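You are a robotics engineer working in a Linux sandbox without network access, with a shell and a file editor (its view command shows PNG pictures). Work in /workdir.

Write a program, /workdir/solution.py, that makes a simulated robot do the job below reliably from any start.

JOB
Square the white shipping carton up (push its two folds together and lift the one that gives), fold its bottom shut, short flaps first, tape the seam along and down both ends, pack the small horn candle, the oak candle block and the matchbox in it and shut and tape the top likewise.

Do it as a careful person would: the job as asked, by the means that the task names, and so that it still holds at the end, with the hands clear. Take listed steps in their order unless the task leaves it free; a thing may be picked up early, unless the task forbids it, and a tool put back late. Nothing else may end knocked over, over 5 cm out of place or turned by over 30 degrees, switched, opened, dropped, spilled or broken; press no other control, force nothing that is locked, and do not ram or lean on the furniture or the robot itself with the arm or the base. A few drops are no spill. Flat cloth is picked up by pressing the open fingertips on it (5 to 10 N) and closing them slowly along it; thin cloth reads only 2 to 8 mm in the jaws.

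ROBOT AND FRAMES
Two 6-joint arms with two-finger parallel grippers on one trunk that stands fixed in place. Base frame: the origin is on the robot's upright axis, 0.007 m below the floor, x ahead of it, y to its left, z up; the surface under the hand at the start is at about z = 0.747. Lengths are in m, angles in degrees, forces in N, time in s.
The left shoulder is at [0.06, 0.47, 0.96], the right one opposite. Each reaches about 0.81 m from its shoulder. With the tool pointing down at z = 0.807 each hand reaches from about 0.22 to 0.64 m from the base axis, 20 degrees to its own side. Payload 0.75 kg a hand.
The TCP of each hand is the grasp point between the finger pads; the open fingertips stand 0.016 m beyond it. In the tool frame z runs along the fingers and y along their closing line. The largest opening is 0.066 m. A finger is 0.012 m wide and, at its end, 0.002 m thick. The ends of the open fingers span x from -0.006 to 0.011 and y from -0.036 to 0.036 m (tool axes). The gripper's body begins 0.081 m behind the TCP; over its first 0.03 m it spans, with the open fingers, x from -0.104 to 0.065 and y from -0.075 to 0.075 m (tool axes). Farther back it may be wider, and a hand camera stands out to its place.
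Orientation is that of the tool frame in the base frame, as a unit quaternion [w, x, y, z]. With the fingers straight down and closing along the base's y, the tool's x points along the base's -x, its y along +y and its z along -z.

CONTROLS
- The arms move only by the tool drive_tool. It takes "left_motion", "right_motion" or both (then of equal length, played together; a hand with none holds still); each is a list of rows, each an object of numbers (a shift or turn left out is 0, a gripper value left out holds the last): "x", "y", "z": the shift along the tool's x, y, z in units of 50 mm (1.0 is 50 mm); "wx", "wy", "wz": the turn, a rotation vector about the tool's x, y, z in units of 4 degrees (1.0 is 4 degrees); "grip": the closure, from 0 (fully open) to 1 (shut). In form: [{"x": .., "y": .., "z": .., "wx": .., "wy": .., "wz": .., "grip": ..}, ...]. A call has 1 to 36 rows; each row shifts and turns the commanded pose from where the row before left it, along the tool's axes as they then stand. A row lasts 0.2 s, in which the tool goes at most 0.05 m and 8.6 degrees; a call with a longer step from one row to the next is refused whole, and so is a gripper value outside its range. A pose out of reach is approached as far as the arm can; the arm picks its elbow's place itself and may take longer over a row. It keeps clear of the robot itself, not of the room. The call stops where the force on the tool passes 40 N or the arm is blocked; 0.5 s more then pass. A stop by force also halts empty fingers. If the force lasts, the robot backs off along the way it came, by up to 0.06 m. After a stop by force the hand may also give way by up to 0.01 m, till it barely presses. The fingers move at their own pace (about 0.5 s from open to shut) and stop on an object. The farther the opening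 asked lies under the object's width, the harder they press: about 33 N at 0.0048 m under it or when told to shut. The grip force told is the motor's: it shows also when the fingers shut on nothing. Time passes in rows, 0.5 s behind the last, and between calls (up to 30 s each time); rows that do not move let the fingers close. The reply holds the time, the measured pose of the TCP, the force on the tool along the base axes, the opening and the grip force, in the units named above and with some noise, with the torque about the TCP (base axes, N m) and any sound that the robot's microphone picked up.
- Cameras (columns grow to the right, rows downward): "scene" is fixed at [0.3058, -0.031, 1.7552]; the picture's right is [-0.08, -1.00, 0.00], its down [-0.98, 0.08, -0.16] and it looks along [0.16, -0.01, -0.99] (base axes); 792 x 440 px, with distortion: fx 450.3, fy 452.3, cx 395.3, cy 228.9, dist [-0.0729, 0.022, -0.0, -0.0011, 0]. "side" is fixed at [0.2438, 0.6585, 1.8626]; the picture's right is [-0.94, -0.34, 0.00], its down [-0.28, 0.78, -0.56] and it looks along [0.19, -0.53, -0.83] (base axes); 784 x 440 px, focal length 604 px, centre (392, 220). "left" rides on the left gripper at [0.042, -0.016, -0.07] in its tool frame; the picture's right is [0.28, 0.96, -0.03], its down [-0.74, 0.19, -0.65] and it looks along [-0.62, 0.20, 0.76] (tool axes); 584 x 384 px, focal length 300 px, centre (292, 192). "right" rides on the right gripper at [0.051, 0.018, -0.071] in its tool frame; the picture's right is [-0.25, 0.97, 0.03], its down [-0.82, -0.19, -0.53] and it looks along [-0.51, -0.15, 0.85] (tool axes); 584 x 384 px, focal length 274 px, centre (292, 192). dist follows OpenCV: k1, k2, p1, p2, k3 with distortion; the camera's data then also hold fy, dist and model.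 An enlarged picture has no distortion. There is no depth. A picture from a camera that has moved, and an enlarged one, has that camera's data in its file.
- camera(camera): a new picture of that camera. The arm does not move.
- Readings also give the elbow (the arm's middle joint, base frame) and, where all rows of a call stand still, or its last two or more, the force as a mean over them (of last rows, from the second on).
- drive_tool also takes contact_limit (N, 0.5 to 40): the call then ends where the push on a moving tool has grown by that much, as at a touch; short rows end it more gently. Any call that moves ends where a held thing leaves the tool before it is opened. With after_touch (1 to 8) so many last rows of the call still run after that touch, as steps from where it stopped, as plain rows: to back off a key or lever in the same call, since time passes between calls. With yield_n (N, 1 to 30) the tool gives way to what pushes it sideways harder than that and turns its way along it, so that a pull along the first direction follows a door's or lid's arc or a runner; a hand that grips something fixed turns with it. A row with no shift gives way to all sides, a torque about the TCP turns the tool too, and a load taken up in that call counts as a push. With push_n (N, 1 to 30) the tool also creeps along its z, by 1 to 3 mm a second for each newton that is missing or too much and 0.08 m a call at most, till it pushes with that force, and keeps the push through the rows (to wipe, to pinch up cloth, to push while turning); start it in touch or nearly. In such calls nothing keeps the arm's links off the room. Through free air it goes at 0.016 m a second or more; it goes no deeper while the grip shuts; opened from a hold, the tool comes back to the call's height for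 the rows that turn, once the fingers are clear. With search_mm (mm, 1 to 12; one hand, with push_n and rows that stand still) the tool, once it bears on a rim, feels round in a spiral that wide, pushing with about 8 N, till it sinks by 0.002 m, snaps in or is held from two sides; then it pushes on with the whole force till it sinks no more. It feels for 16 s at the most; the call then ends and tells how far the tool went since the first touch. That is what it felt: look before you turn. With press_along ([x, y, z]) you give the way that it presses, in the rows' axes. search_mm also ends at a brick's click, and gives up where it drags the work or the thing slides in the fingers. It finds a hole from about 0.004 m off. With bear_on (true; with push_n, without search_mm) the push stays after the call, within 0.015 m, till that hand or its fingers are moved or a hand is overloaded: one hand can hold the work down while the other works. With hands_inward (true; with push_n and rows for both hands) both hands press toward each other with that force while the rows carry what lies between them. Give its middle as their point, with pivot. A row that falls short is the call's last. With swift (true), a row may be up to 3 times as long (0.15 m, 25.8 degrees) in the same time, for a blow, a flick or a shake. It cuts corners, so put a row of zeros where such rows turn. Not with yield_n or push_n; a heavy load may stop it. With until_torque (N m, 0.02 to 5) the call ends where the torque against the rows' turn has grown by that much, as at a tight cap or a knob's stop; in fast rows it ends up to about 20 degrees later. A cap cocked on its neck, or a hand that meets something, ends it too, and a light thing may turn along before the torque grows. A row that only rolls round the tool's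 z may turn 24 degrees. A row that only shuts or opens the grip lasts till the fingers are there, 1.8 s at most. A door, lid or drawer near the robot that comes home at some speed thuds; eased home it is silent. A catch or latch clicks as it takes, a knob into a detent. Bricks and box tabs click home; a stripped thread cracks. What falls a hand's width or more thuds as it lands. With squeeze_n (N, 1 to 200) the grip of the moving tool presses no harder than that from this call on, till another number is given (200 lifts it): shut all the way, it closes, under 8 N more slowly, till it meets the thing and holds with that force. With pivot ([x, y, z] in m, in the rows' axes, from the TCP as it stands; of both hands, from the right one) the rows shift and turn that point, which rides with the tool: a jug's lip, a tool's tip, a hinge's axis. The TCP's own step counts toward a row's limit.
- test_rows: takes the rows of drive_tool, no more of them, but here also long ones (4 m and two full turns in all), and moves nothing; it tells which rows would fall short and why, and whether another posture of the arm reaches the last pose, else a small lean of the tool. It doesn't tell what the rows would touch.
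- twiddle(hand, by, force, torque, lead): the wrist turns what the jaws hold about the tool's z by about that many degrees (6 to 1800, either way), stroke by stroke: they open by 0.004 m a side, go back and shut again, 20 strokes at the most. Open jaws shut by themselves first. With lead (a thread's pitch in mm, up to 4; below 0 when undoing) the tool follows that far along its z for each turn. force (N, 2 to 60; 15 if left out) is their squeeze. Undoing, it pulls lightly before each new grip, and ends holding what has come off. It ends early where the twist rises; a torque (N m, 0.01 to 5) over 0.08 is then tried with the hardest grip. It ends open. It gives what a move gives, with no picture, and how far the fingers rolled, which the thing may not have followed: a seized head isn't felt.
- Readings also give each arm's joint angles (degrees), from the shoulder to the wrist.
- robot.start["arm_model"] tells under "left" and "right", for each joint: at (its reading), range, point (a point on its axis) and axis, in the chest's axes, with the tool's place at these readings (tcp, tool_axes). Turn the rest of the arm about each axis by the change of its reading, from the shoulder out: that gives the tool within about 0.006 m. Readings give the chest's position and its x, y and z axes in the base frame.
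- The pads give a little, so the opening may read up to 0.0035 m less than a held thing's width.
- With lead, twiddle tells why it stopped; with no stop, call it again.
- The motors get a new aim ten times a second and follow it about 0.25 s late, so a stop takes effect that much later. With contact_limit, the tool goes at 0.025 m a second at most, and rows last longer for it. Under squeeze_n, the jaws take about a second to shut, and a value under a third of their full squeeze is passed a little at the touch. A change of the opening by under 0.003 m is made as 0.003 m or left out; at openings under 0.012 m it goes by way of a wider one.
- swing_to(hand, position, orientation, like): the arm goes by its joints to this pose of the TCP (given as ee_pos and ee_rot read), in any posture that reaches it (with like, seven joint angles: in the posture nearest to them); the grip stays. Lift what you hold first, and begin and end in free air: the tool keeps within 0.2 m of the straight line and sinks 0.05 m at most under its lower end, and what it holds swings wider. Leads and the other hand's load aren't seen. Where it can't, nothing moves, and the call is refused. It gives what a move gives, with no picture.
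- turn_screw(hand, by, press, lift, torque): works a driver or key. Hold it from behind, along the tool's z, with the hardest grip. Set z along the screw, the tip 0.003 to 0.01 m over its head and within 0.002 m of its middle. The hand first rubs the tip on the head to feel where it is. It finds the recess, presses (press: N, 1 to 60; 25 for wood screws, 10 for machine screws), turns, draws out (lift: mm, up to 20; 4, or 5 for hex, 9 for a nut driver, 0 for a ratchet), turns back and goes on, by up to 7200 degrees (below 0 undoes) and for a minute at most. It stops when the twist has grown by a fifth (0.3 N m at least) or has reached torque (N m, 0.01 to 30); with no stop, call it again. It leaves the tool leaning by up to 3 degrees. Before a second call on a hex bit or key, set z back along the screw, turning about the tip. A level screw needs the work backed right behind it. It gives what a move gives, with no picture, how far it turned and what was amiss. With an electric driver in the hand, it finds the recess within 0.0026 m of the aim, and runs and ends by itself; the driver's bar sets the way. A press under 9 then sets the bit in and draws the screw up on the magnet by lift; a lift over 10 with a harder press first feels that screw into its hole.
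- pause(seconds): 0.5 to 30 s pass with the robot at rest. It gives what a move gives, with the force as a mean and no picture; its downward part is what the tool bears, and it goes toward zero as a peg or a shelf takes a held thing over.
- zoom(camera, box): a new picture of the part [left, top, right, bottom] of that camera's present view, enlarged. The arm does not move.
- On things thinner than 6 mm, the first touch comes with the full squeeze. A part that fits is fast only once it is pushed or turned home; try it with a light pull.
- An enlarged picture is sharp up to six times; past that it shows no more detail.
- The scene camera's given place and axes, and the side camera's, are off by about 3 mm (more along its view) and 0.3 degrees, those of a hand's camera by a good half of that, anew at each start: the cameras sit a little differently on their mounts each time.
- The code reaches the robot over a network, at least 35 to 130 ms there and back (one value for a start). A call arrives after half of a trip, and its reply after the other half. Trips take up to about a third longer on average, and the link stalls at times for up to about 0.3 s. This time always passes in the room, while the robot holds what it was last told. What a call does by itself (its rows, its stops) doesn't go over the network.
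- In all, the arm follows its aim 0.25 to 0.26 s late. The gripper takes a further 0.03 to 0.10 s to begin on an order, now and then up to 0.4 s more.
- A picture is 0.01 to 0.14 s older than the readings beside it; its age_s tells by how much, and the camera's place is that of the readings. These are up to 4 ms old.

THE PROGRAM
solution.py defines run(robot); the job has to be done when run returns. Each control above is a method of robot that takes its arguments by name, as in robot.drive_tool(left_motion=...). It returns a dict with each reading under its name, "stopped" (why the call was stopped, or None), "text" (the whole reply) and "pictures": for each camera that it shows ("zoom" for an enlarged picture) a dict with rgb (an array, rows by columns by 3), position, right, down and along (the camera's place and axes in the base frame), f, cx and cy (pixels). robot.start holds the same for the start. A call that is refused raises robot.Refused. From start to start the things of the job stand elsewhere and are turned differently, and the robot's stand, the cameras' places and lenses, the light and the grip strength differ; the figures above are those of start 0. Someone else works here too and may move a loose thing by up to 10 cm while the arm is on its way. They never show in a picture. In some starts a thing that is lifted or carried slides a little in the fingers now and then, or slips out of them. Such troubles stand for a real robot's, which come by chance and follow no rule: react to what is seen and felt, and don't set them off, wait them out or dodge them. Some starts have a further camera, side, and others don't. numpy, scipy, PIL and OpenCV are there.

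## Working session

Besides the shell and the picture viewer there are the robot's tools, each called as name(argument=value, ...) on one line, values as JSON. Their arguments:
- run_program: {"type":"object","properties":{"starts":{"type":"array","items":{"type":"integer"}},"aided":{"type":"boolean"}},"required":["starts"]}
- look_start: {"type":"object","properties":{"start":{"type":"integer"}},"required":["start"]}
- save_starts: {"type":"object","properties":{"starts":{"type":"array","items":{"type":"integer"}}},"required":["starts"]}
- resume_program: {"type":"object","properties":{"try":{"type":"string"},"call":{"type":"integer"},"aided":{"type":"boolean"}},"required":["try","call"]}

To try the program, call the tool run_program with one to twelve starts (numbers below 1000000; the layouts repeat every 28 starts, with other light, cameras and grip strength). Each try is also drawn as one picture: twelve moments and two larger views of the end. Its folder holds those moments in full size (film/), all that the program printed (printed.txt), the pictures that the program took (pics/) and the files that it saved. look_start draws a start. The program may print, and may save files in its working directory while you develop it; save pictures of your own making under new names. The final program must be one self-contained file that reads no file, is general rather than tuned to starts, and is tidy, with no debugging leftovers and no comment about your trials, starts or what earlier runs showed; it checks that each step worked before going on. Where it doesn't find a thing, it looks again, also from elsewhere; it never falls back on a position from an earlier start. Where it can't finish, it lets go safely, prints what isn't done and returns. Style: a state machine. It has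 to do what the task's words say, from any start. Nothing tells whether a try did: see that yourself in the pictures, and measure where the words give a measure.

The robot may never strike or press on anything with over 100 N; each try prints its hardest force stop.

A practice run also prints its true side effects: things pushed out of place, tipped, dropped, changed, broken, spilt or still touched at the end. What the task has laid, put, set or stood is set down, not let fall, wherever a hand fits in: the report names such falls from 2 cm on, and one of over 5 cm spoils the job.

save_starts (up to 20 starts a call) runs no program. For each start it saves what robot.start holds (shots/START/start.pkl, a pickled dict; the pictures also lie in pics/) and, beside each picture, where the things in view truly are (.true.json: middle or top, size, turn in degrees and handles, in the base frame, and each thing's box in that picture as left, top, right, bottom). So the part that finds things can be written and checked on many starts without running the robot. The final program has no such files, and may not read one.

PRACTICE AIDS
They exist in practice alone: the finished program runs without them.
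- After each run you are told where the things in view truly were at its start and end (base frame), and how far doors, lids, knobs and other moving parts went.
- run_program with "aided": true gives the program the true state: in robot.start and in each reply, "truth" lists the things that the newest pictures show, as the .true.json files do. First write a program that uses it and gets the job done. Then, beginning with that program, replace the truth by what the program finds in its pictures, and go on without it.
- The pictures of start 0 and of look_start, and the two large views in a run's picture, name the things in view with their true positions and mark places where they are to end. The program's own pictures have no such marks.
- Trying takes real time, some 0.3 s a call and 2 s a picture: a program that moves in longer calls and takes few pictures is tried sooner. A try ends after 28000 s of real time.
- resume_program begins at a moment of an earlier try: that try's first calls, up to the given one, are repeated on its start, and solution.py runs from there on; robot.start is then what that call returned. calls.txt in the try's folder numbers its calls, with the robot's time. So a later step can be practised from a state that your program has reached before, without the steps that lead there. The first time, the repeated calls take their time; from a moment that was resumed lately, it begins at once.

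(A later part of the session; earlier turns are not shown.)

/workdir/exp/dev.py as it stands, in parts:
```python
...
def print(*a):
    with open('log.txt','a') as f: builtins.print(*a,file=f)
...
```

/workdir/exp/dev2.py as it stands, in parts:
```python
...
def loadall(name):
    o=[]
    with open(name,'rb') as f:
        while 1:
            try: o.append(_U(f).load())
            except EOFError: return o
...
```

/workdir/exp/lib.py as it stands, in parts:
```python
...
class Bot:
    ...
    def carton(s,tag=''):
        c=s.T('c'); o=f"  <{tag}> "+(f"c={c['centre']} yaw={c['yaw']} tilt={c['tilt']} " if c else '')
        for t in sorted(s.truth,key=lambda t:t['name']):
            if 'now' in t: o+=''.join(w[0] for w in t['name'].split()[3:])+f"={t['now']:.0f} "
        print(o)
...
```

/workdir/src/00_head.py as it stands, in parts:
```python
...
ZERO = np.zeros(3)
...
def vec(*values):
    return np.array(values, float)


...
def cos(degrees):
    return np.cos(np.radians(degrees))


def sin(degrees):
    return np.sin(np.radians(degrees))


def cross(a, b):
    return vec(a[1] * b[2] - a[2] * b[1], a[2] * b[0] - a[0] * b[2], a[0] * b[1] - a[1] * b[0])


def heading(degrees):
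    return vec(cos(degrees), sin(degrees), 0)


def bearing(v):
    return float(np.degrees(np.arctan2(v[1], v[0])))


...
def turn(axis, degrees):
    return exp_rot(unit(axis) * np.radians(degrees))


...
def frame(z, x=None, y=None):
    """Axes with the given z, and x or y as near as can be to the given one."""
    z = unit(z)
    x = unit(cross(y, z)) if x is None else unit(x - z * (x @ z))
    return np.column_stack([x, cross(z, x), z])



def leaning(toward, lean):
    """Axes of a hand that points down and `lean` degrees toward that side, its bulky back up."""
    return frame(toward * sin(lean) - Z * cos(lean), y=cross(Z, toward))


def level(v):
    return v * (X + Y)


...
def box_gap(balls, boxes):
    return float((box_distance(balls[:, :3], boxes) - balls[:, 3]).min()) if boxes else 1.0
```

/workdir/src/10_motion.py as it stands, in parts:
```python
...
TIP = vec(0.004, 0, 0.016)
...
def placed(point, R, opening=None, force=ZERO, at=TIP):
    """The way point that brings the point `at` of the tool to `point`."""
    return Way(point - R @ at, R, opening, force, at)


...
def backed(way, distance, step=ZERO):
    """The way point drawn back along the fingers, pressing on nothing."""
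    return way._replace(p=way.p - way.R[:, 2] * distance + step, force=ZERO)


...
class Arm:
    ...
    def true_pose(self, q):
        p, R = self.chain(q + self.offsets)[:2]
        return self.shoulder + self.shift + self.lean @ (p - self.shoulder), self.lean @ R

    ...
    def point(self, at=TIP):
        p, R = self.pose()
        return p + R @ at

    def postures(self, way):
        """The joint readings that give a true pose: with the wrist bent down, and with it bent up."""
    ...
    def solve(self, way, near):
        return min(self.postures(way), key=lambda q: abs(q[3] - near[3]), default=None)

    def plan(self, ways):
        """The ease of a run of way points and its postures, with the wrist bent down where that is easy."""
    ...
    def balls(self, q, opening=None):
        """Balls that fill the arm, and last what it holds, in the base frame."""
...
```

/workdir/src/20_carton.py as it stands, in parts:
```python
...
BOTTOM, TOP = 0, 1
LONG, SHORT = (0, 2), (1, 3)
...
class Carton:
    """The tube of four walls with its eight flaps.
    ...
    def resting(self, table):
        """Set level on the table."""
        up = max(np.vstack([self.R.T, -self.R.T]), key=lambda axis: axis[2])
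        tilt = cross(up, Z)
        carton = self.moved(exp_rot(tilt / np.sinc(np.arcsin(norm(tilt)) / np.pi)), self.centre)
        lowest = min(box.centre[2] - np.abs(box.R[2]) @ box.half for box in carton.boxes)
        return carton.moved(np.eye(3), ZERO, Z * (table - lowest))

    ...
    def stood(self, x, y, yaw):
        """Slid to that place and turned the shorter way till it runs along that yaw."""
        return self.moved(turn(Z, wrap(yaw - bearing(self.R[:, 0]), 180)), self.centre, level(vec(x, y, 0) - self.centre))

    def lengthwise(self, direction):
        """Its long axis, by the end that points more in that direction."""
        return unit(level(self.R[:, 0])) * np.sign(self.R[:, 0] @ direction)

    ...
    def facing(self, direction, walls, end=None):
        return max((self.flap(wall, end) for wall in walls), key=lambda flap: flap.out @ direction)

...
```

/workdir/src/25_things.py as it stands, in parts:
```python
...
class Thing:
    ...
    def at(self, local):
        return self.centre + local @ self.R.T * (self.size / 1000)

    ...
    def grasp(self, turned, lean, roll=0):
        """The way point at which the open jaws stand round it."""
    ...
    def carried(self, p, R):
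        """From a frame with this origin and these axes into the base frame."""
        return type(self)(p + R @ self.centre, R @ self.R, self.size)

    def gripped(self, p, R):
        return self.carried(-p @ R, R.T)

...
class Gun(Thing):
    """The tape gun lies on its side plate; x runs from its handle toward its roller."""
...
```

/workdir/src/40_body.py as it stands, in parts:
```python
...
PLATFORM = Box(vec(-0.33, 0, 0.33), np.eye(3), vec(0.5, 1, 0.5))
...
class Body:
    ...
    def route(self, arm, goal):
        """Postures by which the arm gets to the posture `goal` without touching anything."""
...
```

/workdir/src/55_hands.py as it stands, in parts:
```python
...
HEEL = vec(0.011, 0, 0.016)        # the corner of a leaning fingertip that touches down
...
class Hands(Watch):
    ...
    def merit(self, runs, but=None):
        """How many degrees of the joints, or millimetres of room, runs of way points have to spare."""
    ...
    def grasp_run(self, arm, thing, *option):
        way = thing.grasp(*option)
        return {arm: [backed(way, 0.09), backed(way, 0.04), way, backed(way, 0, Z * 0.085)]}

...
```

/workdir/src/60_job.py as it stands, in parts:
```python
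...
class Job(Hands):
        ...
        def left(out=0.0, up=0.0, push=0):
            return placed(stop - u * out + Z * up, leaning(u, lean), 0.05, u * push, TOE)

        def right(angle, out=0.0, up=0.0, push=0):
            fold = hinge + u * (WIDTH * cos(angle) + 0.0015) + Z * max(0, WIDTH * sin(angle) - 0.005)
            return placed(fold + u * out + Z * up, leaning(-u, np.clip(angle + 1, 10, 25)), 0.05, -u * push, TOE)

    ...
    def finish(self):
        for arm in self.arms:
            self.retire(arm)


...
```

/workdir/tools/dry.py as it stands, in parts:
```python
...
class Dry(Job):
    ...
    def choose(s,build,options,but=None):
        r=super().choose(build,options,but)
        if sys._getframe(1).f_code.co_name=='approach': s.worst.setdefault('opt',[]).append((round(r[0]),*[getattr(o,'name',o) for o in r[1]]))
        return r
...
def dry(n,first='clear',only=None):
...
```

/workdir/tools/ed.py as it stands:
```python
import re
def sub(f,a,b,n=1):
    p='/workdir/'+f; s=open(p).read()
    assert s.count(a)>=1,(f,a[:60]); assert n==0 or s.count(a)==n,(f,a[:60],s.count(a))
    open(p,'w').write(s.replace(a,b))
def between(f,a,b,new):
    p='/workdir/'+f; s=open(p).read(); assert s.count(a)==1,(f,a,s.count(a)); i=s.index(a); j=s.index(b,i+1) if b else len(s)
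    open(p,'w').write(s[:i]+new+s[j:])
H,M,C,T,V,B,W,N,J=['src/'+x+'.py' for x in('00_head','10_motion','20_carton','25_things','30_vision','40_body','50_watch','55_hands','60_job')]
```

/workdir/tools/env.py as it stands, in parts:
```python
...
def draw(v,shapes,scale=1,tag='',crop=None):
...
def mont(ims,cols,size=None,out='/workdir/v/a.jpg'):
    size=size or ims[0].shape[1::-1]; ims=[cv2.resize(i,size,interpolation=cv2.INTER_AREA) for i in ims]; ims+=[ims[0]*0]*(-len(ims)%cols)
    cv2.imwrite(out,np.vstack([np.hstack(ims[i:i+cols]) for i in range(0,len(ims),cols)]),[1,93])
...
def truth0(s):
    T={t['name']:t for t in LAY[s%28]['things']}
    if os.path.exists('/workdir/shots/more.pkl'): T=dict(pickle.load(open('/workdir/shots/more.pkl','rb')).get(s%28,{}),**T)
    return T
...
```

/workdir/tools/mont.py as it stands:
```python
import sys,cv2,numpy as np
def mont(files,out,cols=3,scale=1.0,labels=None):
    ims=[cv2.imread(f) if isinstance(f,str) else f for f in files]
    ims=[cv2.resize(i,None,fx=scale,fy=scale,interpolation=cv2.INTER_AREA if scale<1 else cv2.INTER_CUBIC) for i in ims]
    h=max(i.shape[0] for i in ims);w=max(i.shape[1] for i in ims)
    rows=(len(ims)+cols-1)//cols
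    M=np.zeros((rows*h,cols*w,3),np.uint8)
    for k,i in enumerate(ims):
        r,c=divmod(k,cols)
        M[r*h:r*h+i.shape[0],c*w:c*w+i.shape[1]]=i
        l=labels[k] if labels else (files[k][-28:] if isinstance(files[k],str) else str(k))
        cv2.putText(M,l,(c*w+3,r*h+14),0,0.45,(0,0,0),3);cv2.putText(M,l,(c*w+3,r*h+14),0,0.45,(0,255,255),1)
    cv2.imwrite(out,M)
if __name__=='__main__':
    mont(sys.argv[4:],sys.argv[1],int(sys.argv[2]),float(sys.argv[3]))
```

```bash
cd /workdir && python3 tools/mont.py v/a.jpg 2 1 runs/048_start114/film/10_478s.png runs/048_start114/film/11_569s.png; cat runs/048_start114/log.txt | cut -c1-170 | tail -42; python3 -c "
import cv2;print(cv2.imread('v/a.jpg').shape)"
```

```text
0 t0 take_stock
58 t90 flat [461 -44 742] y-88 th2 [0 0 0 0 0 0 0 0] off [-2  4 -1] table 0.7353 ['scene', 'side']
64 t127 clear
76 t153 clear
89 t178 clear
89 t178 align
89 t178 open_up
112 t236  see [462 -42 775] y-88 th28 [0 0 0 0 0 0 0 0] 0.83/261 d[0 0 0] r[0 0 0] c0 f[1 0 0 0]
112 t236 stand_up
127 t258  see [368 -91 891] y-85 th37 [ 0  0 -1  0  1  0  0 -1] 0.73/134 d[0 1 2] r[0 0 0] c-1 f[ 0  1 -2 -1]
137 t268  see [375 -84 862] y-85 th37 [ 0  0 -1  0  1  0  0 -1] 0.73/254 d[0 0 0] r[0 0 0] c-0 f[1 0 0 1]
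137 t268 square
161 t303  see [401 -42 862] y-89 th89 [ 0  0 -1  0  1  0  1 -1] 0.73/249 d[0 0 0] r[0 0 0] c-0 f[1 1 0 1]
161 t303 fold_short
181 t348  see [401 -42 862] y-89 th88 [-2 90 -1 90  1  0  1 -1] 0.69/294 d[0 0 0] r[0 0 0] c-0 f[1 0 0 0]
181 t348 fold_long
201 t375  see [431 -75 862] y-18 th87 [-1 90 -1 90  1  0  1  0] 0.66/262 d[0 0 0] r[0 0 0] c0 f[1 0 0 1]
221 t416  see [432 -76 862] y-18 th87 [53 90 53 90  1  0  1  0] 0.59/294 d[0 0 1] r[0 0 0] c0 f[1 2 1 1]
221 t416 tape
224 t422   close Gun [ 475 -311  737] -9 [3.9 0.8 1.3] y-0.2 k0.999
238 t446  gun {'name': 'red tape gun', 'centre': [0.616, -0.14, 1.102], 'size': [0.307, 0.125, 0.058], 'yaw': -17.0, 'tilt': 90, 'foot_top_z': [0.944, 1.26], 'handles': [
  ! 250 heard: rip
  ! 251 heard: rip, rip
  ! 255 heard: rip, rip, rip
  ! 257 heard: rip, rip
  ! 258 heard: snap
271 t517  see [432 -73 862] y-19 th87 [90 90 90 90  0  0  2  0] 0.40/295 d[-1  0  1] r[0 0 0] c0 f[-8 -5 10  2]
271 t517 turn_over
271 t517   tight -1 [45, 0.44, -0.05, 10]
  ! 291 right hand out of reach, approached as far as the arm can: row 3 (row 3: the arm would meet the robot's body; short by 0.009 m and 0.0 degrees)
293 t562 TROUBLE a pose was out of reach ['move', 'play']
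  ! 299 right hand out of reach, approached as far as the arm can: row 1 (row 1: the arm would meet the robot's body; short by 0.006 m and 0.0 degrees)
rm: s[1:] + s[-1:] * rest for arm, s in steps.items()}, **options)
    ~~~~~~~~~^^^^^^^^^^^^^^^^^^^^^^^^^^^^^^^^^^^^^^^^^^^^^^^^^^^^^^^^^^^^^^^^^^^^^
  File "solution.py", line 1104, in play
    raise Trouble(reply['stopped'] or 'a pose was out of reach')
<run_path>.Trouble: a pose was out of reach

300 t569 END
(400, 1280, 3)
```

View /workdir/v/a.jpg

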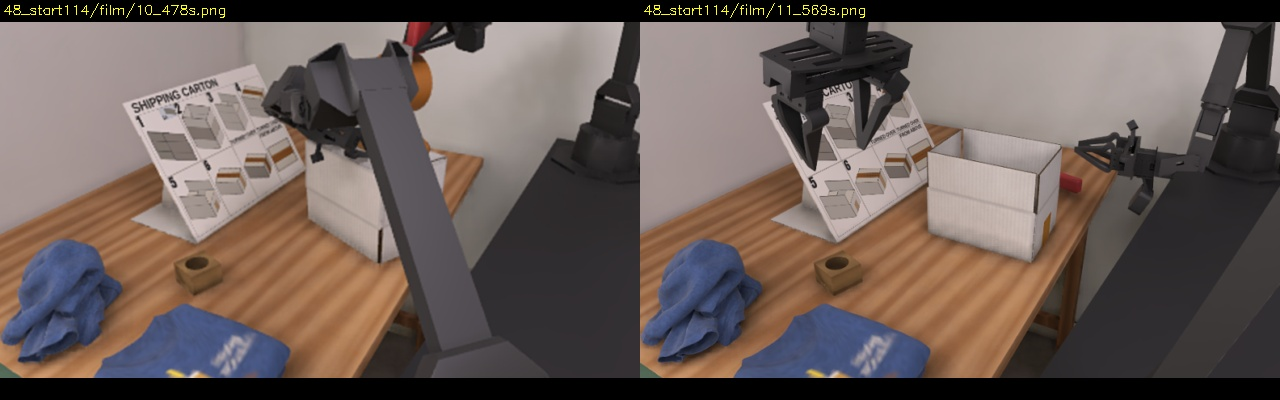

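```bash
cd /workdir && cat > /tmp/e1.py <<'EOF'
exec(open('/workdir/tools/ed.py').read())
between(J,"    def tape(self):","    def finish(self):",'''    def rolling(self, *stages):
        """Way points from the roller's place (mm beyond and above the lid's middle), the gun's tilt and its push."""
        u, grip = self.carton.lengthwise(X), self.right.grip
        return [placed(self.carton.lid + (u * x + Z * z) / 1000, frame(cross(u, Z), x=-Z * cos(tilt) - u * sin(tilt)) @ grip.R.T,
                       0, -push * (Z if z > 0 else u * np.sign(x)), grip.at(Gun.roller + Z * 29))
                for x, z, tilt, push in stages]

    def outward_run(self, steep, tilt):
        """Up the far wall and along the far part of the seam. Tilted so, the gun does not pry the jaws open."""
        return {self.right: self.rolling(
            (150, 40, steep - 8, 0), (143, -58, steep, 0), (126, -58, steep, 0), (126, -58, steep, 6.5), (126, -36, steep, 6.5),
            (126, -8, steep, 6.5), (130, -6, steep, 0), (126, 24, steep - 10, 0), (101, 24, tilt + 4, 0),
            (101, 12, tilt + 4, 0), (101, 12, tilt + 4, 9), (35, 12, tilt, 9), (35, 22, tilt, 0))}

    def homeward_run(self, steep, tilt, depth):
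        """Along the rest of the seam, down the near wall, and off over the blade."""
        return {self.right: self.rolling(
            (55, 26, tilt, 0), (55, 12, tilt, 0), (55, 12, tilt, 9), (-101, 12, tilt, 9), (-101, 24, tilt, 0),
            (-132, 24, steep + 20, 0), (-133, -8, steep, 0), (-126, -8, steep, 0), (-126, -8, steep, 7), (-126, -depth, steep, 7),
            (-140, 3 - depth, steep, 0), (-165, 0, -45, 0), (-160, 70, -40, 0), (-100, 110, -40, 0))}

    def pressing_run(self, along, across, opening, aside, lean):
        """The left hand holds the lid down."""
        u = self.carton.lengthwise(X)
        way = placed(self.carton.lid + u * along + cross(Z, u) * across, leaning(heading(bearing(u) - aside), lean), opening, at=HEEL)
        return {self.left: [backed(way, 0, Z * 0.08), backed(way, 0, Z * 0.035),
                            backed(way, 0, Z * 0.015)._replace(force=-Z * 12), way._replace(force=-Z * 20)]}

    def tape(self):
        pass

''')
EOF
python3 /tmp/e1.py; cat > tools/scan2.py <<'EOF'
exec(open('/workdir/tools/dry.py').read().split('LIM=')[0])
j=Dry(0); j.table=.742; G=j.things[Gun]; j.things={}; j.ground.heaps=j.ground.heaps[:0]
j.right.grip=G.gripped(*G.grasp(0,38)[:2]); j.right.width=.024
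def mk(x,y,yaw,low,table=.742):
    j.table=table
    c=Carton(ZERO,frame(-Z if low else Z,x=X),88,[[90]*4,[90 if low else 0]*4]).resting(table); j.carton=c.stood(x,y,yaw)
def best(f,opts): 
    m,o=j.choose(f,opts); return (round(m),*o)
if __name__=='__main__':
  for yaw in (-34,-40,-46):
    for x in (.39,.41,.43):
      for y in (-.05,-.075,-.1):
        o=[]
        for low in (0,1):
            mk(x,y,yaw,low,.733 if low else .742)
            o+=[best(j.outward_run,[(48,44,40,36,30),(-6,0,6,12)]),best(j.homeward_run,[(-74,-70,-66,-62,-56),(-14,-20,-26),(58,48)]),best(j.pressing_run,[[-.02],[.056],[.03],(90,78,66,55),(55,65)])[::4]]
        print(yaw,x,y,*o)
EOF
python3 tools/scan2.py | tr -d ','
```

```text
-34 0.39 -0.05 (4 36 -6) (14 -74 -26 58) (12 90) (4 48 -6) (6 -66 -20 48) (12 90)
-34 0.39 -0.075 (5 40 -6) (14 -74 -26 58) (9 90) (5 48 -6) (6 -66 -20 48) (9 90)
-34 0.39 -0.1 (7 40 -6) (7 -74 -14 58) (14 78) (6 48 -6) (6 -66 -14 48) (5 90)
-34 0.41 -0.05 (0 30 -6) (12 -74 -26 58) (8 90) (8 40 -6) (6 -66 -20 48) (9 90)
-34 0.41 -0.075 (4 30 -6) (10 -74 -26 58) (14 78) (9 40 -6) (6 -66 -14 48) (5 90)
-34 0.41 -0.1 (7 30 -6) (7 -74 -26 58) (5 78) (4 44 -6) (6 -66 -14 48) (10 78)
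-34 0.43 -0.05 (-90 48 -6) (9 -74 -26 58) (13 78) (10 30 -6) (6 -66 -14 48) (13 78)
-34 0.43 -0.075 (-13 30 -6) (7 -74 -26 58) (5 78) (5 36 -6) (6 -66 -14 48) (10 78)
-34 0.43 -0.1 (-8 30 -6) (3 -74 -26 58) (4 78) (7 36 -6) (6 -66 -14 48) (6 78)
-40 0.39 -0.05 (6 48 6) (2 -74 -20 58) (18 78) (5 48 0) (5 -66 -14 48) (7 90)
-40 0.39 -0.075 (11 48 6) (11 -74 -20 58) (10 78) (11 48 0) (6 -66 -14 48) (12 78)
-40 0.39 -0.1 (9 48 0) (8 -74 -20 58) (8 78) (4 48 -6) (6 -66 -20 48) (8 78)
-40 0.41 -0.05 (8 48 6) (2 -74 -20 58) (9 78) (9 48 0) (5 -66 -14 48) (11 78)
-40 0.41 -0.075 (6 48 0) (7 -74 -20 58) (8 78) (10 48 0) (6 -66 -20 48) (8 78)
-40 0.41 -0.1 (10 48 0) (5 -74 -20 58) (12 66) (9 48 -6) (6 -66 -20 48) (12 66)
-40 0.43 -0.05 (4 36 6) (2 -74 -20 58) (6 78) (4 48 0) (6 -66 -20 48) (8 78)
-40 0.43 -0.075 (7 36 0) (4 -74 -20 58) (12 66) (5 48 -6) (6 -66 -20 48) (12 66)
-40 0.43 -0.1 (5 40 -6) (15 -74 -26 58) (12 66) (5 48 -6) (6 -66 -20 48) (9 66)
-46 0.39 -0.05 (9 48 12) (-90 -74 -14 58) (5 78) (4 48 -6) (3 -56 -14 48) (10 78)
-46 0.39 -0.075 (7 48 12) (-7 -74 -14 58) (16 66) (10 48 6) (5 -62 -14 48) (6 78)
-46 0.39 -0.1 (5 48 6) (5 -74 -14 58) (7 66) (11 48 6) (6 -66 -14 48) (11 66)
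-46 0.41 -0.05 (10 48 12) (-90 -74 -14 58) (16 66) (7 48 6) (3 -56 -14 58) (5 78)
-46 0.41 -0.075 (9 48 12) (-7 -74 -14 58) (7 66) (11 48 6) (4 -62 -14 58) (11 66)
-46 0.41 -0.1 (7 48 6) (7 -74 -20 58) (7 66) (5 48 0) (6 -66 -14 48) (7 66)
-46 0.43 -0.05 (11 48 12) (-90 -74 -14 58) (6 66) (8 48 6) (3 -56 -14 58) (10 66)
-46 0.43 -0.075 (4 48 6) (-8 -74 -14 58) (6 66) (13 48 6) (4 -62 -14 58) (7 66)
-46 0.43 -0.1 (9 48 6) (8 -74 -20 58) (7 55) (9 48 0) (6 -66 -14 48) (11 55)
```

```bash
cd /workdir && cat > /tmp/e1.py <<'EOF'
exec(open('/workdir/tools/ed.py').read())
between(J,"    def turn_over(self):","    # -- packing",'''    def turning_runs(self, side, roll, pitch, x, y, yaw, lean):
        """While the right hand holds the carton down, the left pinches a long top flap by its near edge.

        It rolls the carton over, sets its far end down and lets it swivel in the jaws till it stands.
        """
        carton = self.carton
        u = carton.lengthwise(X)
        a = cross(Z, u)
        edge = level(carton.facing(a * side, LONG, TOP).point(0.055)) - u * 0.088 + Z * (self.table + 0.018)
        R = leaning(u, 90 - pitch)
        press = placed(carton.lid - a * 0.035, leaning(a, lean), 0.06, -Z * 14, HEEL)
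        run = [placed(edge - u * back + Z * up, R, 0.024, u * push)
               for back, up, push in ((0.05, 0.07, 0), (0.04, 0.012, 0), (0.028, 0, 0), (0, 0, 4))]
        middle = R.T @ (level(carton.centre) + Z * (self.table + 0.09) - edge) + TIP
        run.append(placed(edge + Z * 0.05, R, 0))
        for t in np.linspace(0.125, 1, 8):
            R = leaning(heading(bearing(u) * (1 - t) + yaw * t), 90 - pitch * (1 - t)) @ turn(Z, roll * t)
            run.append(placed(level(carton.centre) * (1 - t) + vec(x, y, 0) * t + Z * (self.table + 0.17), R, 0, at=middle))
        u, a = heading(yaw), heading(yaw + 90)
        foot = vec(x, y, self.table) - a * side * 0.077 + u * 0.114
        run += [placed(foot + turn(a, tilt) @ (Z * 0.163 - u * 0.202), R, 0) for tilt in np.linspace(pitch, 0, 4)]
        return {self.right: [backed(press, 0, Z * 0.06), backed(press, 0, Z * 0.015), press, press], self.left: run}

    def turn_over(self):
        pass

''')
EOF
python3 /tmp/e1.py; cat > /tmp/s3.py <<'EOF'
__name__='x'; exec(open('/workdir/tools/scan2.py').read())
j.right.grip=None
for st in ((.40,-.08,-39),(.42,-.07,-43)):
  mk(*st,0,.735)
  print([ (l,round(j.merit({j.right:j.turning_runs(1,180,30,.4,0,0,l)[j.right]}))) for l in (0,10,20,30,40,55)])
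  for side in (1,-1):
    for roll in (180,-180):
      for pitch in (28,40):
        R=sorted([(round(j.merit({j.left:j.turning_runs(side,roll,pitch,x,y,yaw,20)[j.left]})),x,y,yaw) for x in (.39,.42) for y in (-.08,-.04) for yaw in (-10,-25,-40,-55,-70,-90)],reverse=True)
        print(side,roll,pitch,*R[:7])
for s in range(28):
    t=truth0(s).get('folded blue t-shirt')
    if t and t['centre'][1]<.33: print(s,t['centre'],t['size'],t['yaw'])
EOF
python3 /tmp/s3.py | tr -d ','
```

```text
[(0 25) (10 39) (20 39) (30 23) (40 8) (55 -5)]
1 180 28 (8 0.42 -0.08 -90) (6 0.42 -0.04 -90) (4 0.39 -0.08 -90) (2 0.39 -0.04 -90) (-4 0.42 -0.04 -40) (-4 0.42 -0.08 -40) (-5 0.42 -0.04 -10)
1 180 40 (2 0.42 -0.04 -40) (2 0.42 -0.04 -90) (2 0.42 -0.08 -40) (2 0.39 -0.04 -90) (1 0.42 -0.08 -90) (1 0.39 -0.08 -90) (0 0.39 -0.08 -55)
1 -180 28 (-1 0.42 -0.04 -40) (-1 0.42 -0.08 -40) (-4 0.39 -0.08 -55) (-5 0.42 -0.04 -10) (-9 0.42 -0.04 -25) (-9 0.42 -0.08 -25) (-28 0.39 -0.04 -40)
1 -180 40 (2 0.42 -0.04 -40) (2 0.42 -0.08 -40) (-2 0.42 -0.08 -55) (-2 0.39 -0.08 -55) (-4 0.42 -0.04 -55) (-4 0.39 -0.04 -55) (-5 0.42 -0.04 -10)
-1 180 28 (-38 0.42 -0.04 -10) (-38 0.42 -0.04 -25) (-38 0.42 -0.04 -70) (-38 0.42 -0.04 -90) (-38 0.42 -0.08 -10) (-38 0.42 -0.08 -25) (-38 0.42 -0.08 -40)
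-1 180 40 (-29 0.42 -0.04 -10) (-29 0.42 -0.04 -25) (-29 0.42 -0.04 -70) (-29 0.42 -0.04 -90) (-29 0.42 -0.08 -10) (-29 0.42 -0.08 -25) (-29 0.42 -0.08 -40)
-1 -180 28 (-38 0.42 -0.04 -10) (-38 0.42 -0.04 -25) (-38 0.42 -0.08 -10) (-38 0.42 -0.08 -25) (-38 0.39 -0.04 -10) (-38 0.39 -0.04 -25) (-38 0.39 -0.08 -10)
-1 -180 40 (-29 0.42 -0.04 -10) (-29 0.42 -0.04 -25) (-29 0.42 -0.04 -70) (-29 0.42 -0.08 -10) (-29 0.42 -0.08 -25) (-29 0.42 -0.08 -90) (-29 0.39 -0.04 -10)
[(0 17) (10 32) (20 40) (30 25) (40 9) (55 -6)]
1 180 28 (8 0.42 -0.08 -90) (6 0.42 -0.04 -90) (4 0.39 -0.08 -90) (2 0.39 -0.04 -90) (-2 0.42 -0.04 -40) (-5 0.42 -0.04 -10) (-9 0.42 -0.08 -25)
1 180 40 (1 0.39 -0.04 -90) (0 0.42 -0.04 -90) (0 0.42 -0.08 -90) (0 0.39 -0.08 -90) (-1 0.42 -0.04 -40) (-1 0.42 -0.08 -40) (-5 0.42 -0.04 -10)
1 -180 28 (2 0.42 -0.04 -40) (2 0.42 -0.08 -40) (-4 0.39 -0.08 -55) (-5 0.42 -0.04 -10) (-9 0.42 -0.04 -25) (-9 0.42 -0.08 -25) (-28 0.39 -0.04 -40)
1 -180 40 (2 0.42 -0.04 -40) (2 0.42 -0.08 -40) (-4 0.39 -0.08 -55) (-5 0.42 -0.04 -10) (-9 0.42 -0.04 -25) (-9 0.42 -0.08 -25) (-28 0.39 -0.04 -40)
-1 180 28 (-32 0.42 -0.04 -10) (-32 0.42 -0.04 -25) (-32 0.42 -0.04 -70) (-32 0.42 -0.04 -90) (-32 0.42 -0.08 -10) (-32 0.42 -0.08 -25) (-32 0.42 -0.08 -40)
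-1 180 40 (-16 0.42 -0.04 -10) (-16 0.42 -0.04 -25) (-16 0.42 -0.04 -70) (-16 0.42 -0.04 -90) (-16 0.42 -0.08 -10) (-16 0.42 -0.08 -25) (-16 0.42 -0.08 -40)
-1 -180 28 (-32 0.42 -0.04 -10) (-32 0.42 -0.04 -25) (-32 0.42 -0.08 -10) (-32 0.42 -0.08 -25) (-32 0.39 -0.04 -10) (-32 0.39 -0.04 -25) (-32 0.39 -0.08 -10)
-1 -180 40 (-16 0.42 -0.04 -10) (-16 0.42 -0.04 -25) (-16 0.42 -0.04 -40) (-16 0.42 -0.04 -70) (-16 0.42 -0.08 -10) (-16 0.42 -0.08 -25) (-16 0.42 -0.08 -70)
3 [0.414 0.279 0.756] [0.189 0.229 0.021] -88.0
4 [0.438 0.205 0.755] [0.189 0.229 0.021] -94.0
5 [0.434 0.191 0.748] [0.189 0.229 0.021] -97.0
6 [0.431 0.255 0.756] [0.189 0.229 0.021] -96.0
9 [0.447 0.321 0.742] [0.189 0.229 0.021] -95.0
10 [0.391 0.292 0.752] [0.189 0.229 0.021] -86.0
12 [0.392 0.26 0.745] [0.189 0.229 0.021] -93.0
13 [0.452 0.28 0.754] [0.189 0.229 0.021] -97.0
14 [0.4 0.31 0.743] [0.189 0.229 0.021] -92.0
15 [0.386 0.258 0.746] [0.189 0.229 0.021] -92.0
17 [0.452 0.291 0.771] [0.189 0.229 0.021] -92.0
19 [0.519 0.311 0.746] [0.189 0.229 0.021] -97.0
21 [0.404 0.297 0.753] [0.189 0.229 0.021] -92.0
24 [0.425 0.295 0.78] [0.189 0.229 0.021] -86.0
26 [0.387 0.298 0.743] [0.189 0.229 0.021] -90.0
```

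```bash
cd /workdir && cat > /tmp/s3.py <<'EOF'
__name__='x'; exec(open('/workdir/tools/scan2.py').read())
j.right.grip=None
mk(.41,-.08,-39,0,.735)
for o in ((1,-180,30,.42,-.04,-10),(1,180,30,.42,-.04,-10)):
    run=j.turning_runs(*o,20)[j.left]
    for q in j.left.postures(run[0]):
        P=[]
        for w in run:
            q=j.left.solve(w,q)
            if q is None: break
            P.append(np.r_[np.degrees(q),1e3*box_gap(j.left.balls(q,0),[PLATFORM])])
        print(o); print(np.array(P).T[2:].round().astype(int))
EOF
python3 /tmp/s3.py | tr -d ','
```

```text
(1 -180 30 0.42 -0.04 -10)
[[ 126  122  119  113  115  112  102   88   73   59   50   50   60   49   58   63   66]
 [-144 -150 -151 -150 -146   50   62   73   81   87   88   86   82   81   80   80   81]
 [  36   42   42   38   33  -40  -47  -51  -56  -60  -64  -67  -71  -66  -70  -74  -78]
 [ 161  168  168  166  160   -4   12   25   36   48   64   85  111  110  116  121  125]
 [  72   26   26   46   75   43   12    3   19   36   58   70   90  106   77   33   -2]]
(1 -180 30 0.42 -0.04 -10)
[[126 122 119 113 115 112 102  88  73  59  50  50  60  49  58  63  66]
 [ 36  30  29  30  34  50  62  73  81  87  88  86  82  81  80  80  81]
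 [-36 -42 -42 -38 -33 -40 -47 -51 -56 -60 -64 -67 -71 -66 -70 -74 -78]
 [-19 -12 -12 -14 -20  -4  12  25  36  48  64  85 111 110 116 121 125]
 [ 72  26  26  46  75  43  12   3  19  36  58  70  90 106  77  33  -2]]
(1 180 30 0.42 -0.04 -10)
[[ 126  122  119  113  115  116  115  112  108  101   90   77   60   49   58   63   66]
 [-144 -150 -151 -150 -146 -142 -136 -126 -114 -106 -100  -98  -98  -99 -100 -100  -99]
 [  36   42   42   38   33   31   32   34   39   47   56   64   71   66   70   74   78]
 [ 161  168  168  166  160  133  105   73   41   10  -17  -43  -69  -70  -64  -59  -55]
 [  72   26   26   46   75  122  128  129  130  129  126  120   90  106   77   33   -2]]
(1 180 30 0.42 -0.04 -10)
[[ 126  122  119  113  115  116  115  112  108  101   90   77   60   49   58   63   66]
 [  36   30   29   30   34   38   44   54   66   74   80   82   82   81   80   80   81]
 [ -36  -42  -42  -38  -33  -31  -32  -34  -39  -47  -56  -64  -71  -66  -70  -74  -78]
 [ -19  -12  -12  -14  -20  -47  -75 -107 -139 -170  163  137  111  110  116  121  125]
 [  72   26   26   46   75  122  128  129  130  129  126  120   90  106   77   33   -2]]
```

```bash
cd /workdir && cat > /tmp/s3.py <<'EOF'
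__name__='x'; exec(open('/workdir/tools/scan2.py').read())
j.right.grip=None
mk(.41,-.08,-39,0,.735)
for roll in (-180,180):
 for yaw in (-15,-22,-30,-38):
  for x,y in ((.42,-.04),(.42,-.01),(.40,-.025),(.44,-.01)):
    run=j.turning_runs(1,roll,32,x,y,yaw,20)[j.left]
    e,P=j.left.plan(run)
    if not P: print(roll,yaw,x,y,'-'); continue
    Q=np.degrees(P); pl=[round(1e3*box_gap(j.left.balls(q,0),[PLATFORM])) for q in P]
    print(roll,yaw,x,y,'ease',round(e),'elb',round(Q[:,2].min()),'q3',round(abs(Q[:,3]).max()),'q5',round(abs(Q[:,5]).max()),'q4',round(Q[0,4]),'plat',min(pl[:5]),min(pl[5:13]),pl[-1])
EOF
python3 /tmp/s3.py | tr -d ','
```

```text
-180 -15 0.42 -0.04 ease 8 elb 56 q3 85 q5 132 q4 -33 plat 32 7 -5
-180 -15 0.42 -0.01 ease 11 elb 67 q3 82 q5 137 q4 -33 plat 32 7 -5
-180 -15 0.4 -0.025 ease 10 elb 64 q3 84 q5 134 q4 -33 plat 32 6 -25
-180 -15 0.44 -0.01 ease 11 elb 66 q3 81 q5 137 q4 -33 plat 32 10 15
-180 -22 0.42 -0.04 ease 12 elb 67 q3 79 q5 140 q4 -33 plat 32 8 -7
-180 -22 0.42 -0.01 ease 15 elb 77 q3 76 q5 145 q4 -33 plat 32 8 -7
-180 -22 0.4 -0.025 ease 14 elb 74 q3 78 q5 142 q4 -33 plat 32 6 -27
-180 -22 0.44 -0.01 ease 15 elb 75 q3 75 q5 145 q4 -33 plat 32 11 13
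-180 -30 0.42 -0.04 ease 16 elb 77 q3 70 q5 150 q4 -33 plat 32 9 -4
-180 -30 0.42 -0.01 ease 12 elb 86 q3 67 q5 154 q4 -33 plat 32 9 -4
-180 -30 0.4 -0.025 ease 15 elb 83 q3 70 q5 151 q4 -33 plat 32 7 -24
-180 -30 0.44 -0.01 ease 12 elb 84 q3 66 q5 154 q4 -33 plat 32 13 16
-180 -38 0.42 -0.04 ease 8 elb 85 q3 62 q5 158 q4 -33 plat 32 12 3
-180 -38 0.42 -0.01 ease 4 elb 93 q3 59 q5 162 q4 -33 plat 32 12 3
-180 -38 0.4 -0.025 ease 6 elb 91 q3 62 q5 160 q4 -33 plat 32 8 -17
-180 -38 0.44 -0.01 ease 3 elb 91 q3 58 q5 163 q4 -33 plat 32 16 23
180 -15 0.42 -0.04 ease -1 elb 56 q3 149 q5 167 q4 33 plat 32 90 -5
180 -15 0.42 -0.01 ease -1 elb 69 q3 149 q5 167 q4 33 plat 32 90 -5
180 -15 0.4 -0.025 ease -1 elb 65 q3 149 q5 167 q4 33 plat 32 78 -25
180 -15 0.44 -0.01 ease -1 elb 66 q3 149 q5 167 q4 33 plat 32 104 15
180 -22 0.42 -0.04 ease -1 elb 67 q3 149 q5 167 q4 33 plat 32 88 -7
180 -22 0.42 -0.01 ease -1 elb 78 q3 149 q5 167 q4 33 plat 32 88 -7
180 -22 0.4 -0.025 ease -1 elb 75 q3 149 q5 167 q4 33 plat 32 76 -27
180 -22 0.44 -0.01 ease -1 elb 75 q3 149 q5 167 q4 33 plat 32 101 13
180 -30 0.42 -0.04 ease -1 elb 77 q3 149 q5 167 q4 33 plat 32 87 -4
180 -30 0.42 -0.01 ease -1 elb 86 q3 150 q5 167 q4 33 plat 32 87 -4
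180 -30 0.4 -0.025 ease -1 elb 84 q3 149 q5 167 q4 33 plat 32 75 -24
180 -30 0.44 -0.01 ease -1 elb 84 q3 151 q5 167 q4 33 plat 32 101 16
180 -38 0.42 -0.04 ease -1 elb 85 q3 154 q5 167 q4 33 plat 32 88 3
180 -38 0.42 -0.01 ease -1 elb 93 q3 157 q5 167 q4 33 plat 32 88 3
180 -38 0.4 -0.025 ease -1 elb 91 q3 155 q5 167 q4 33 plat 32 76 -17
180 -38 0.44 -0.01 ease -1 elb 91 q3 158 q5 167 q4 33 plat 32 102 23
```

```bash
cd /workdir && cat > /tmp/t1.py <<'EOF'
exec(open('/workdir/tools/env.py').read())
ims=[]
for run in ('048_start114','048_start115'):
    for views,g0,g,(p,R),t,off,C in loadall(f'/workdir/runs/{run}/guns.pkl'):
        v=[v for v in views if getattr(v.carrier,'name','')=='right'][0]
        ims.append(draw(v,[g.carried(*v.carrier.true_pose(v.q))],1.2))
mont(ims,2)
EOF
python3 /tmp/t1.py
```

```text
(no output)
```

View /workdir/v/a.jpg

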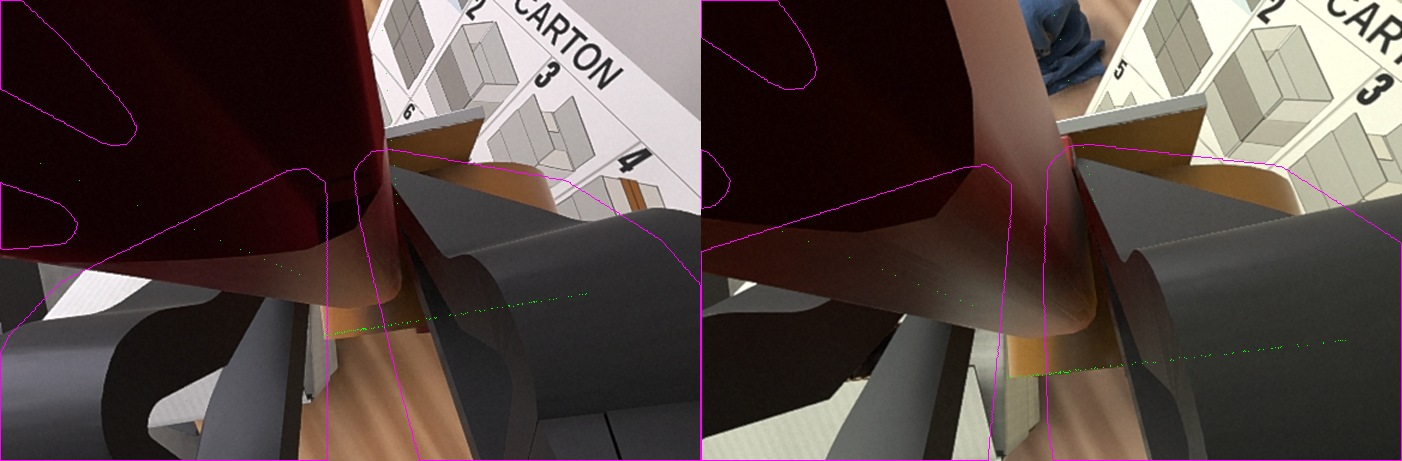

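```bash
cd /workdir && tail -12 runs/048_start121/log.txt | cut -c1-330; cat > /tmp/t1.py <<'EOF'
exec(open('/workdir/tools/env.py').read())
L=loadall('/workdir/runs/048_start121/rec.pkl')
for i in range(226,min(len(L),234)):
    r=L[i][2]; print(i,L[i][0],r['right_joint angles'],(r['stopped'] or '')[:400])
f=sorted(glob.glob('/workdir/runs/048_start121/state_*_tape*'))[0]; j,_=loadall(f)[0]
G=j.things[Gun]; print(G.centre,bearing(G.R[:,0]))
m,o=j.choose(lambda *o:j.grasp_run(j.right,G,*o),[(0,5,-5,10,-10),[38]],Gun); print(m,o)
run=j.grasp_run(j.right,G,*o)[j.right]; print([np.degrees(q).round() for q in j.right.postures(run[0])])
goal=j.right.plan(run)[1][0]
for q in [j.right.q]+j.route(j.right,goal): print(np.degrees(q).round())
EOF
python3 /tmp/t1.py
```

```text
209 t362  see [399 -94 858] y-18 th87 [ 0 90 -1 90  1  0  1  0] 0.68/260 d[0 0 0] r[0 0 0] c0 f[0 0 1 0]
229 t403  see [400 -94 858] y-18 th87 [53 90 53 90  0  0  1  0] 0.56/260 d[0 0 0] r[0 0 0] c0 f[0 1 1 0]
229 t403 tape
  ! 230 right hand out of reach, approached as far as the arm can: row 13 (row 13: the arm can't take that pose from this posture; short by 0.027 m and 5.0 degrees)
232 t408 TROUBLE a pose was out of reach ['pick', 'approach', 'reach', 'travel', 'sweep', 'play']
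ove({arm: backed(arm.way, 0.03, Z * 0.03)}, 0.06)
    ~~~~~~~~~^^^^^^^^^^^^^^^^^^^^^^^^^^^^^^^^^^^^^^^^^^^^^^
  File "solution.py", line 1038, in move
    raise Trouble('the %s hand cannot reach %s' % (arm.name, np.round(way.p, 3)))
<run_path>.Trouble: the left hand cannot reach [0.322 0.033 1.175]

235 t411 ENDTraceback (most recent call last):
  File "/tmp/t1.py", line 4, in <module>
    r=L[i][2]; print(i,L[i][0],r['right_joint angles'],(r['stopped'] or '')[:400])
                               ~^^^^^^^^^^^^^^^^^^^^^^
KeyError: 'right_joint angles'
```

```bash
cd /workdir && sed -i "s/r\['right_joint angles'\]/r.get('right_joint angles')/" /tmp/t1.py && python3 /tmp/t1.py
```

```text
226 camera None 
227 camera None 
228 zoom None 
229 zoom None 
230 drive_tool [35.7, -2.1, 0.0, 132.6, 43.2, 0.8, -7.1] 
231 swing_to [35.7, -2.1, 0.0, 132.6, 43.1, 0.7, -7.1] 
232 swing_to [35.7, -2.0, 0.0, 132.6, 42.9, 0.7, -7.0] 
233 swing_to [35.7, -2.0, 0.0, 132.6, 42.9, 0.7, -7.0] 
[ 0.389  -0.4405  0.7322] -26.90528277279294
16.747368172402336 (0, 38)
[array([ 32.,   3., 151., -86.,  33., 134.]), array([ 32.,   3., 151.,  94., -31., -46.])]
[ 54. -15. 100.  -4.  80.   4.]
[ 40.  -9. 106.   5.  47.  15.]
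[ 32.   3. 151.  94. -31. -46.]
```

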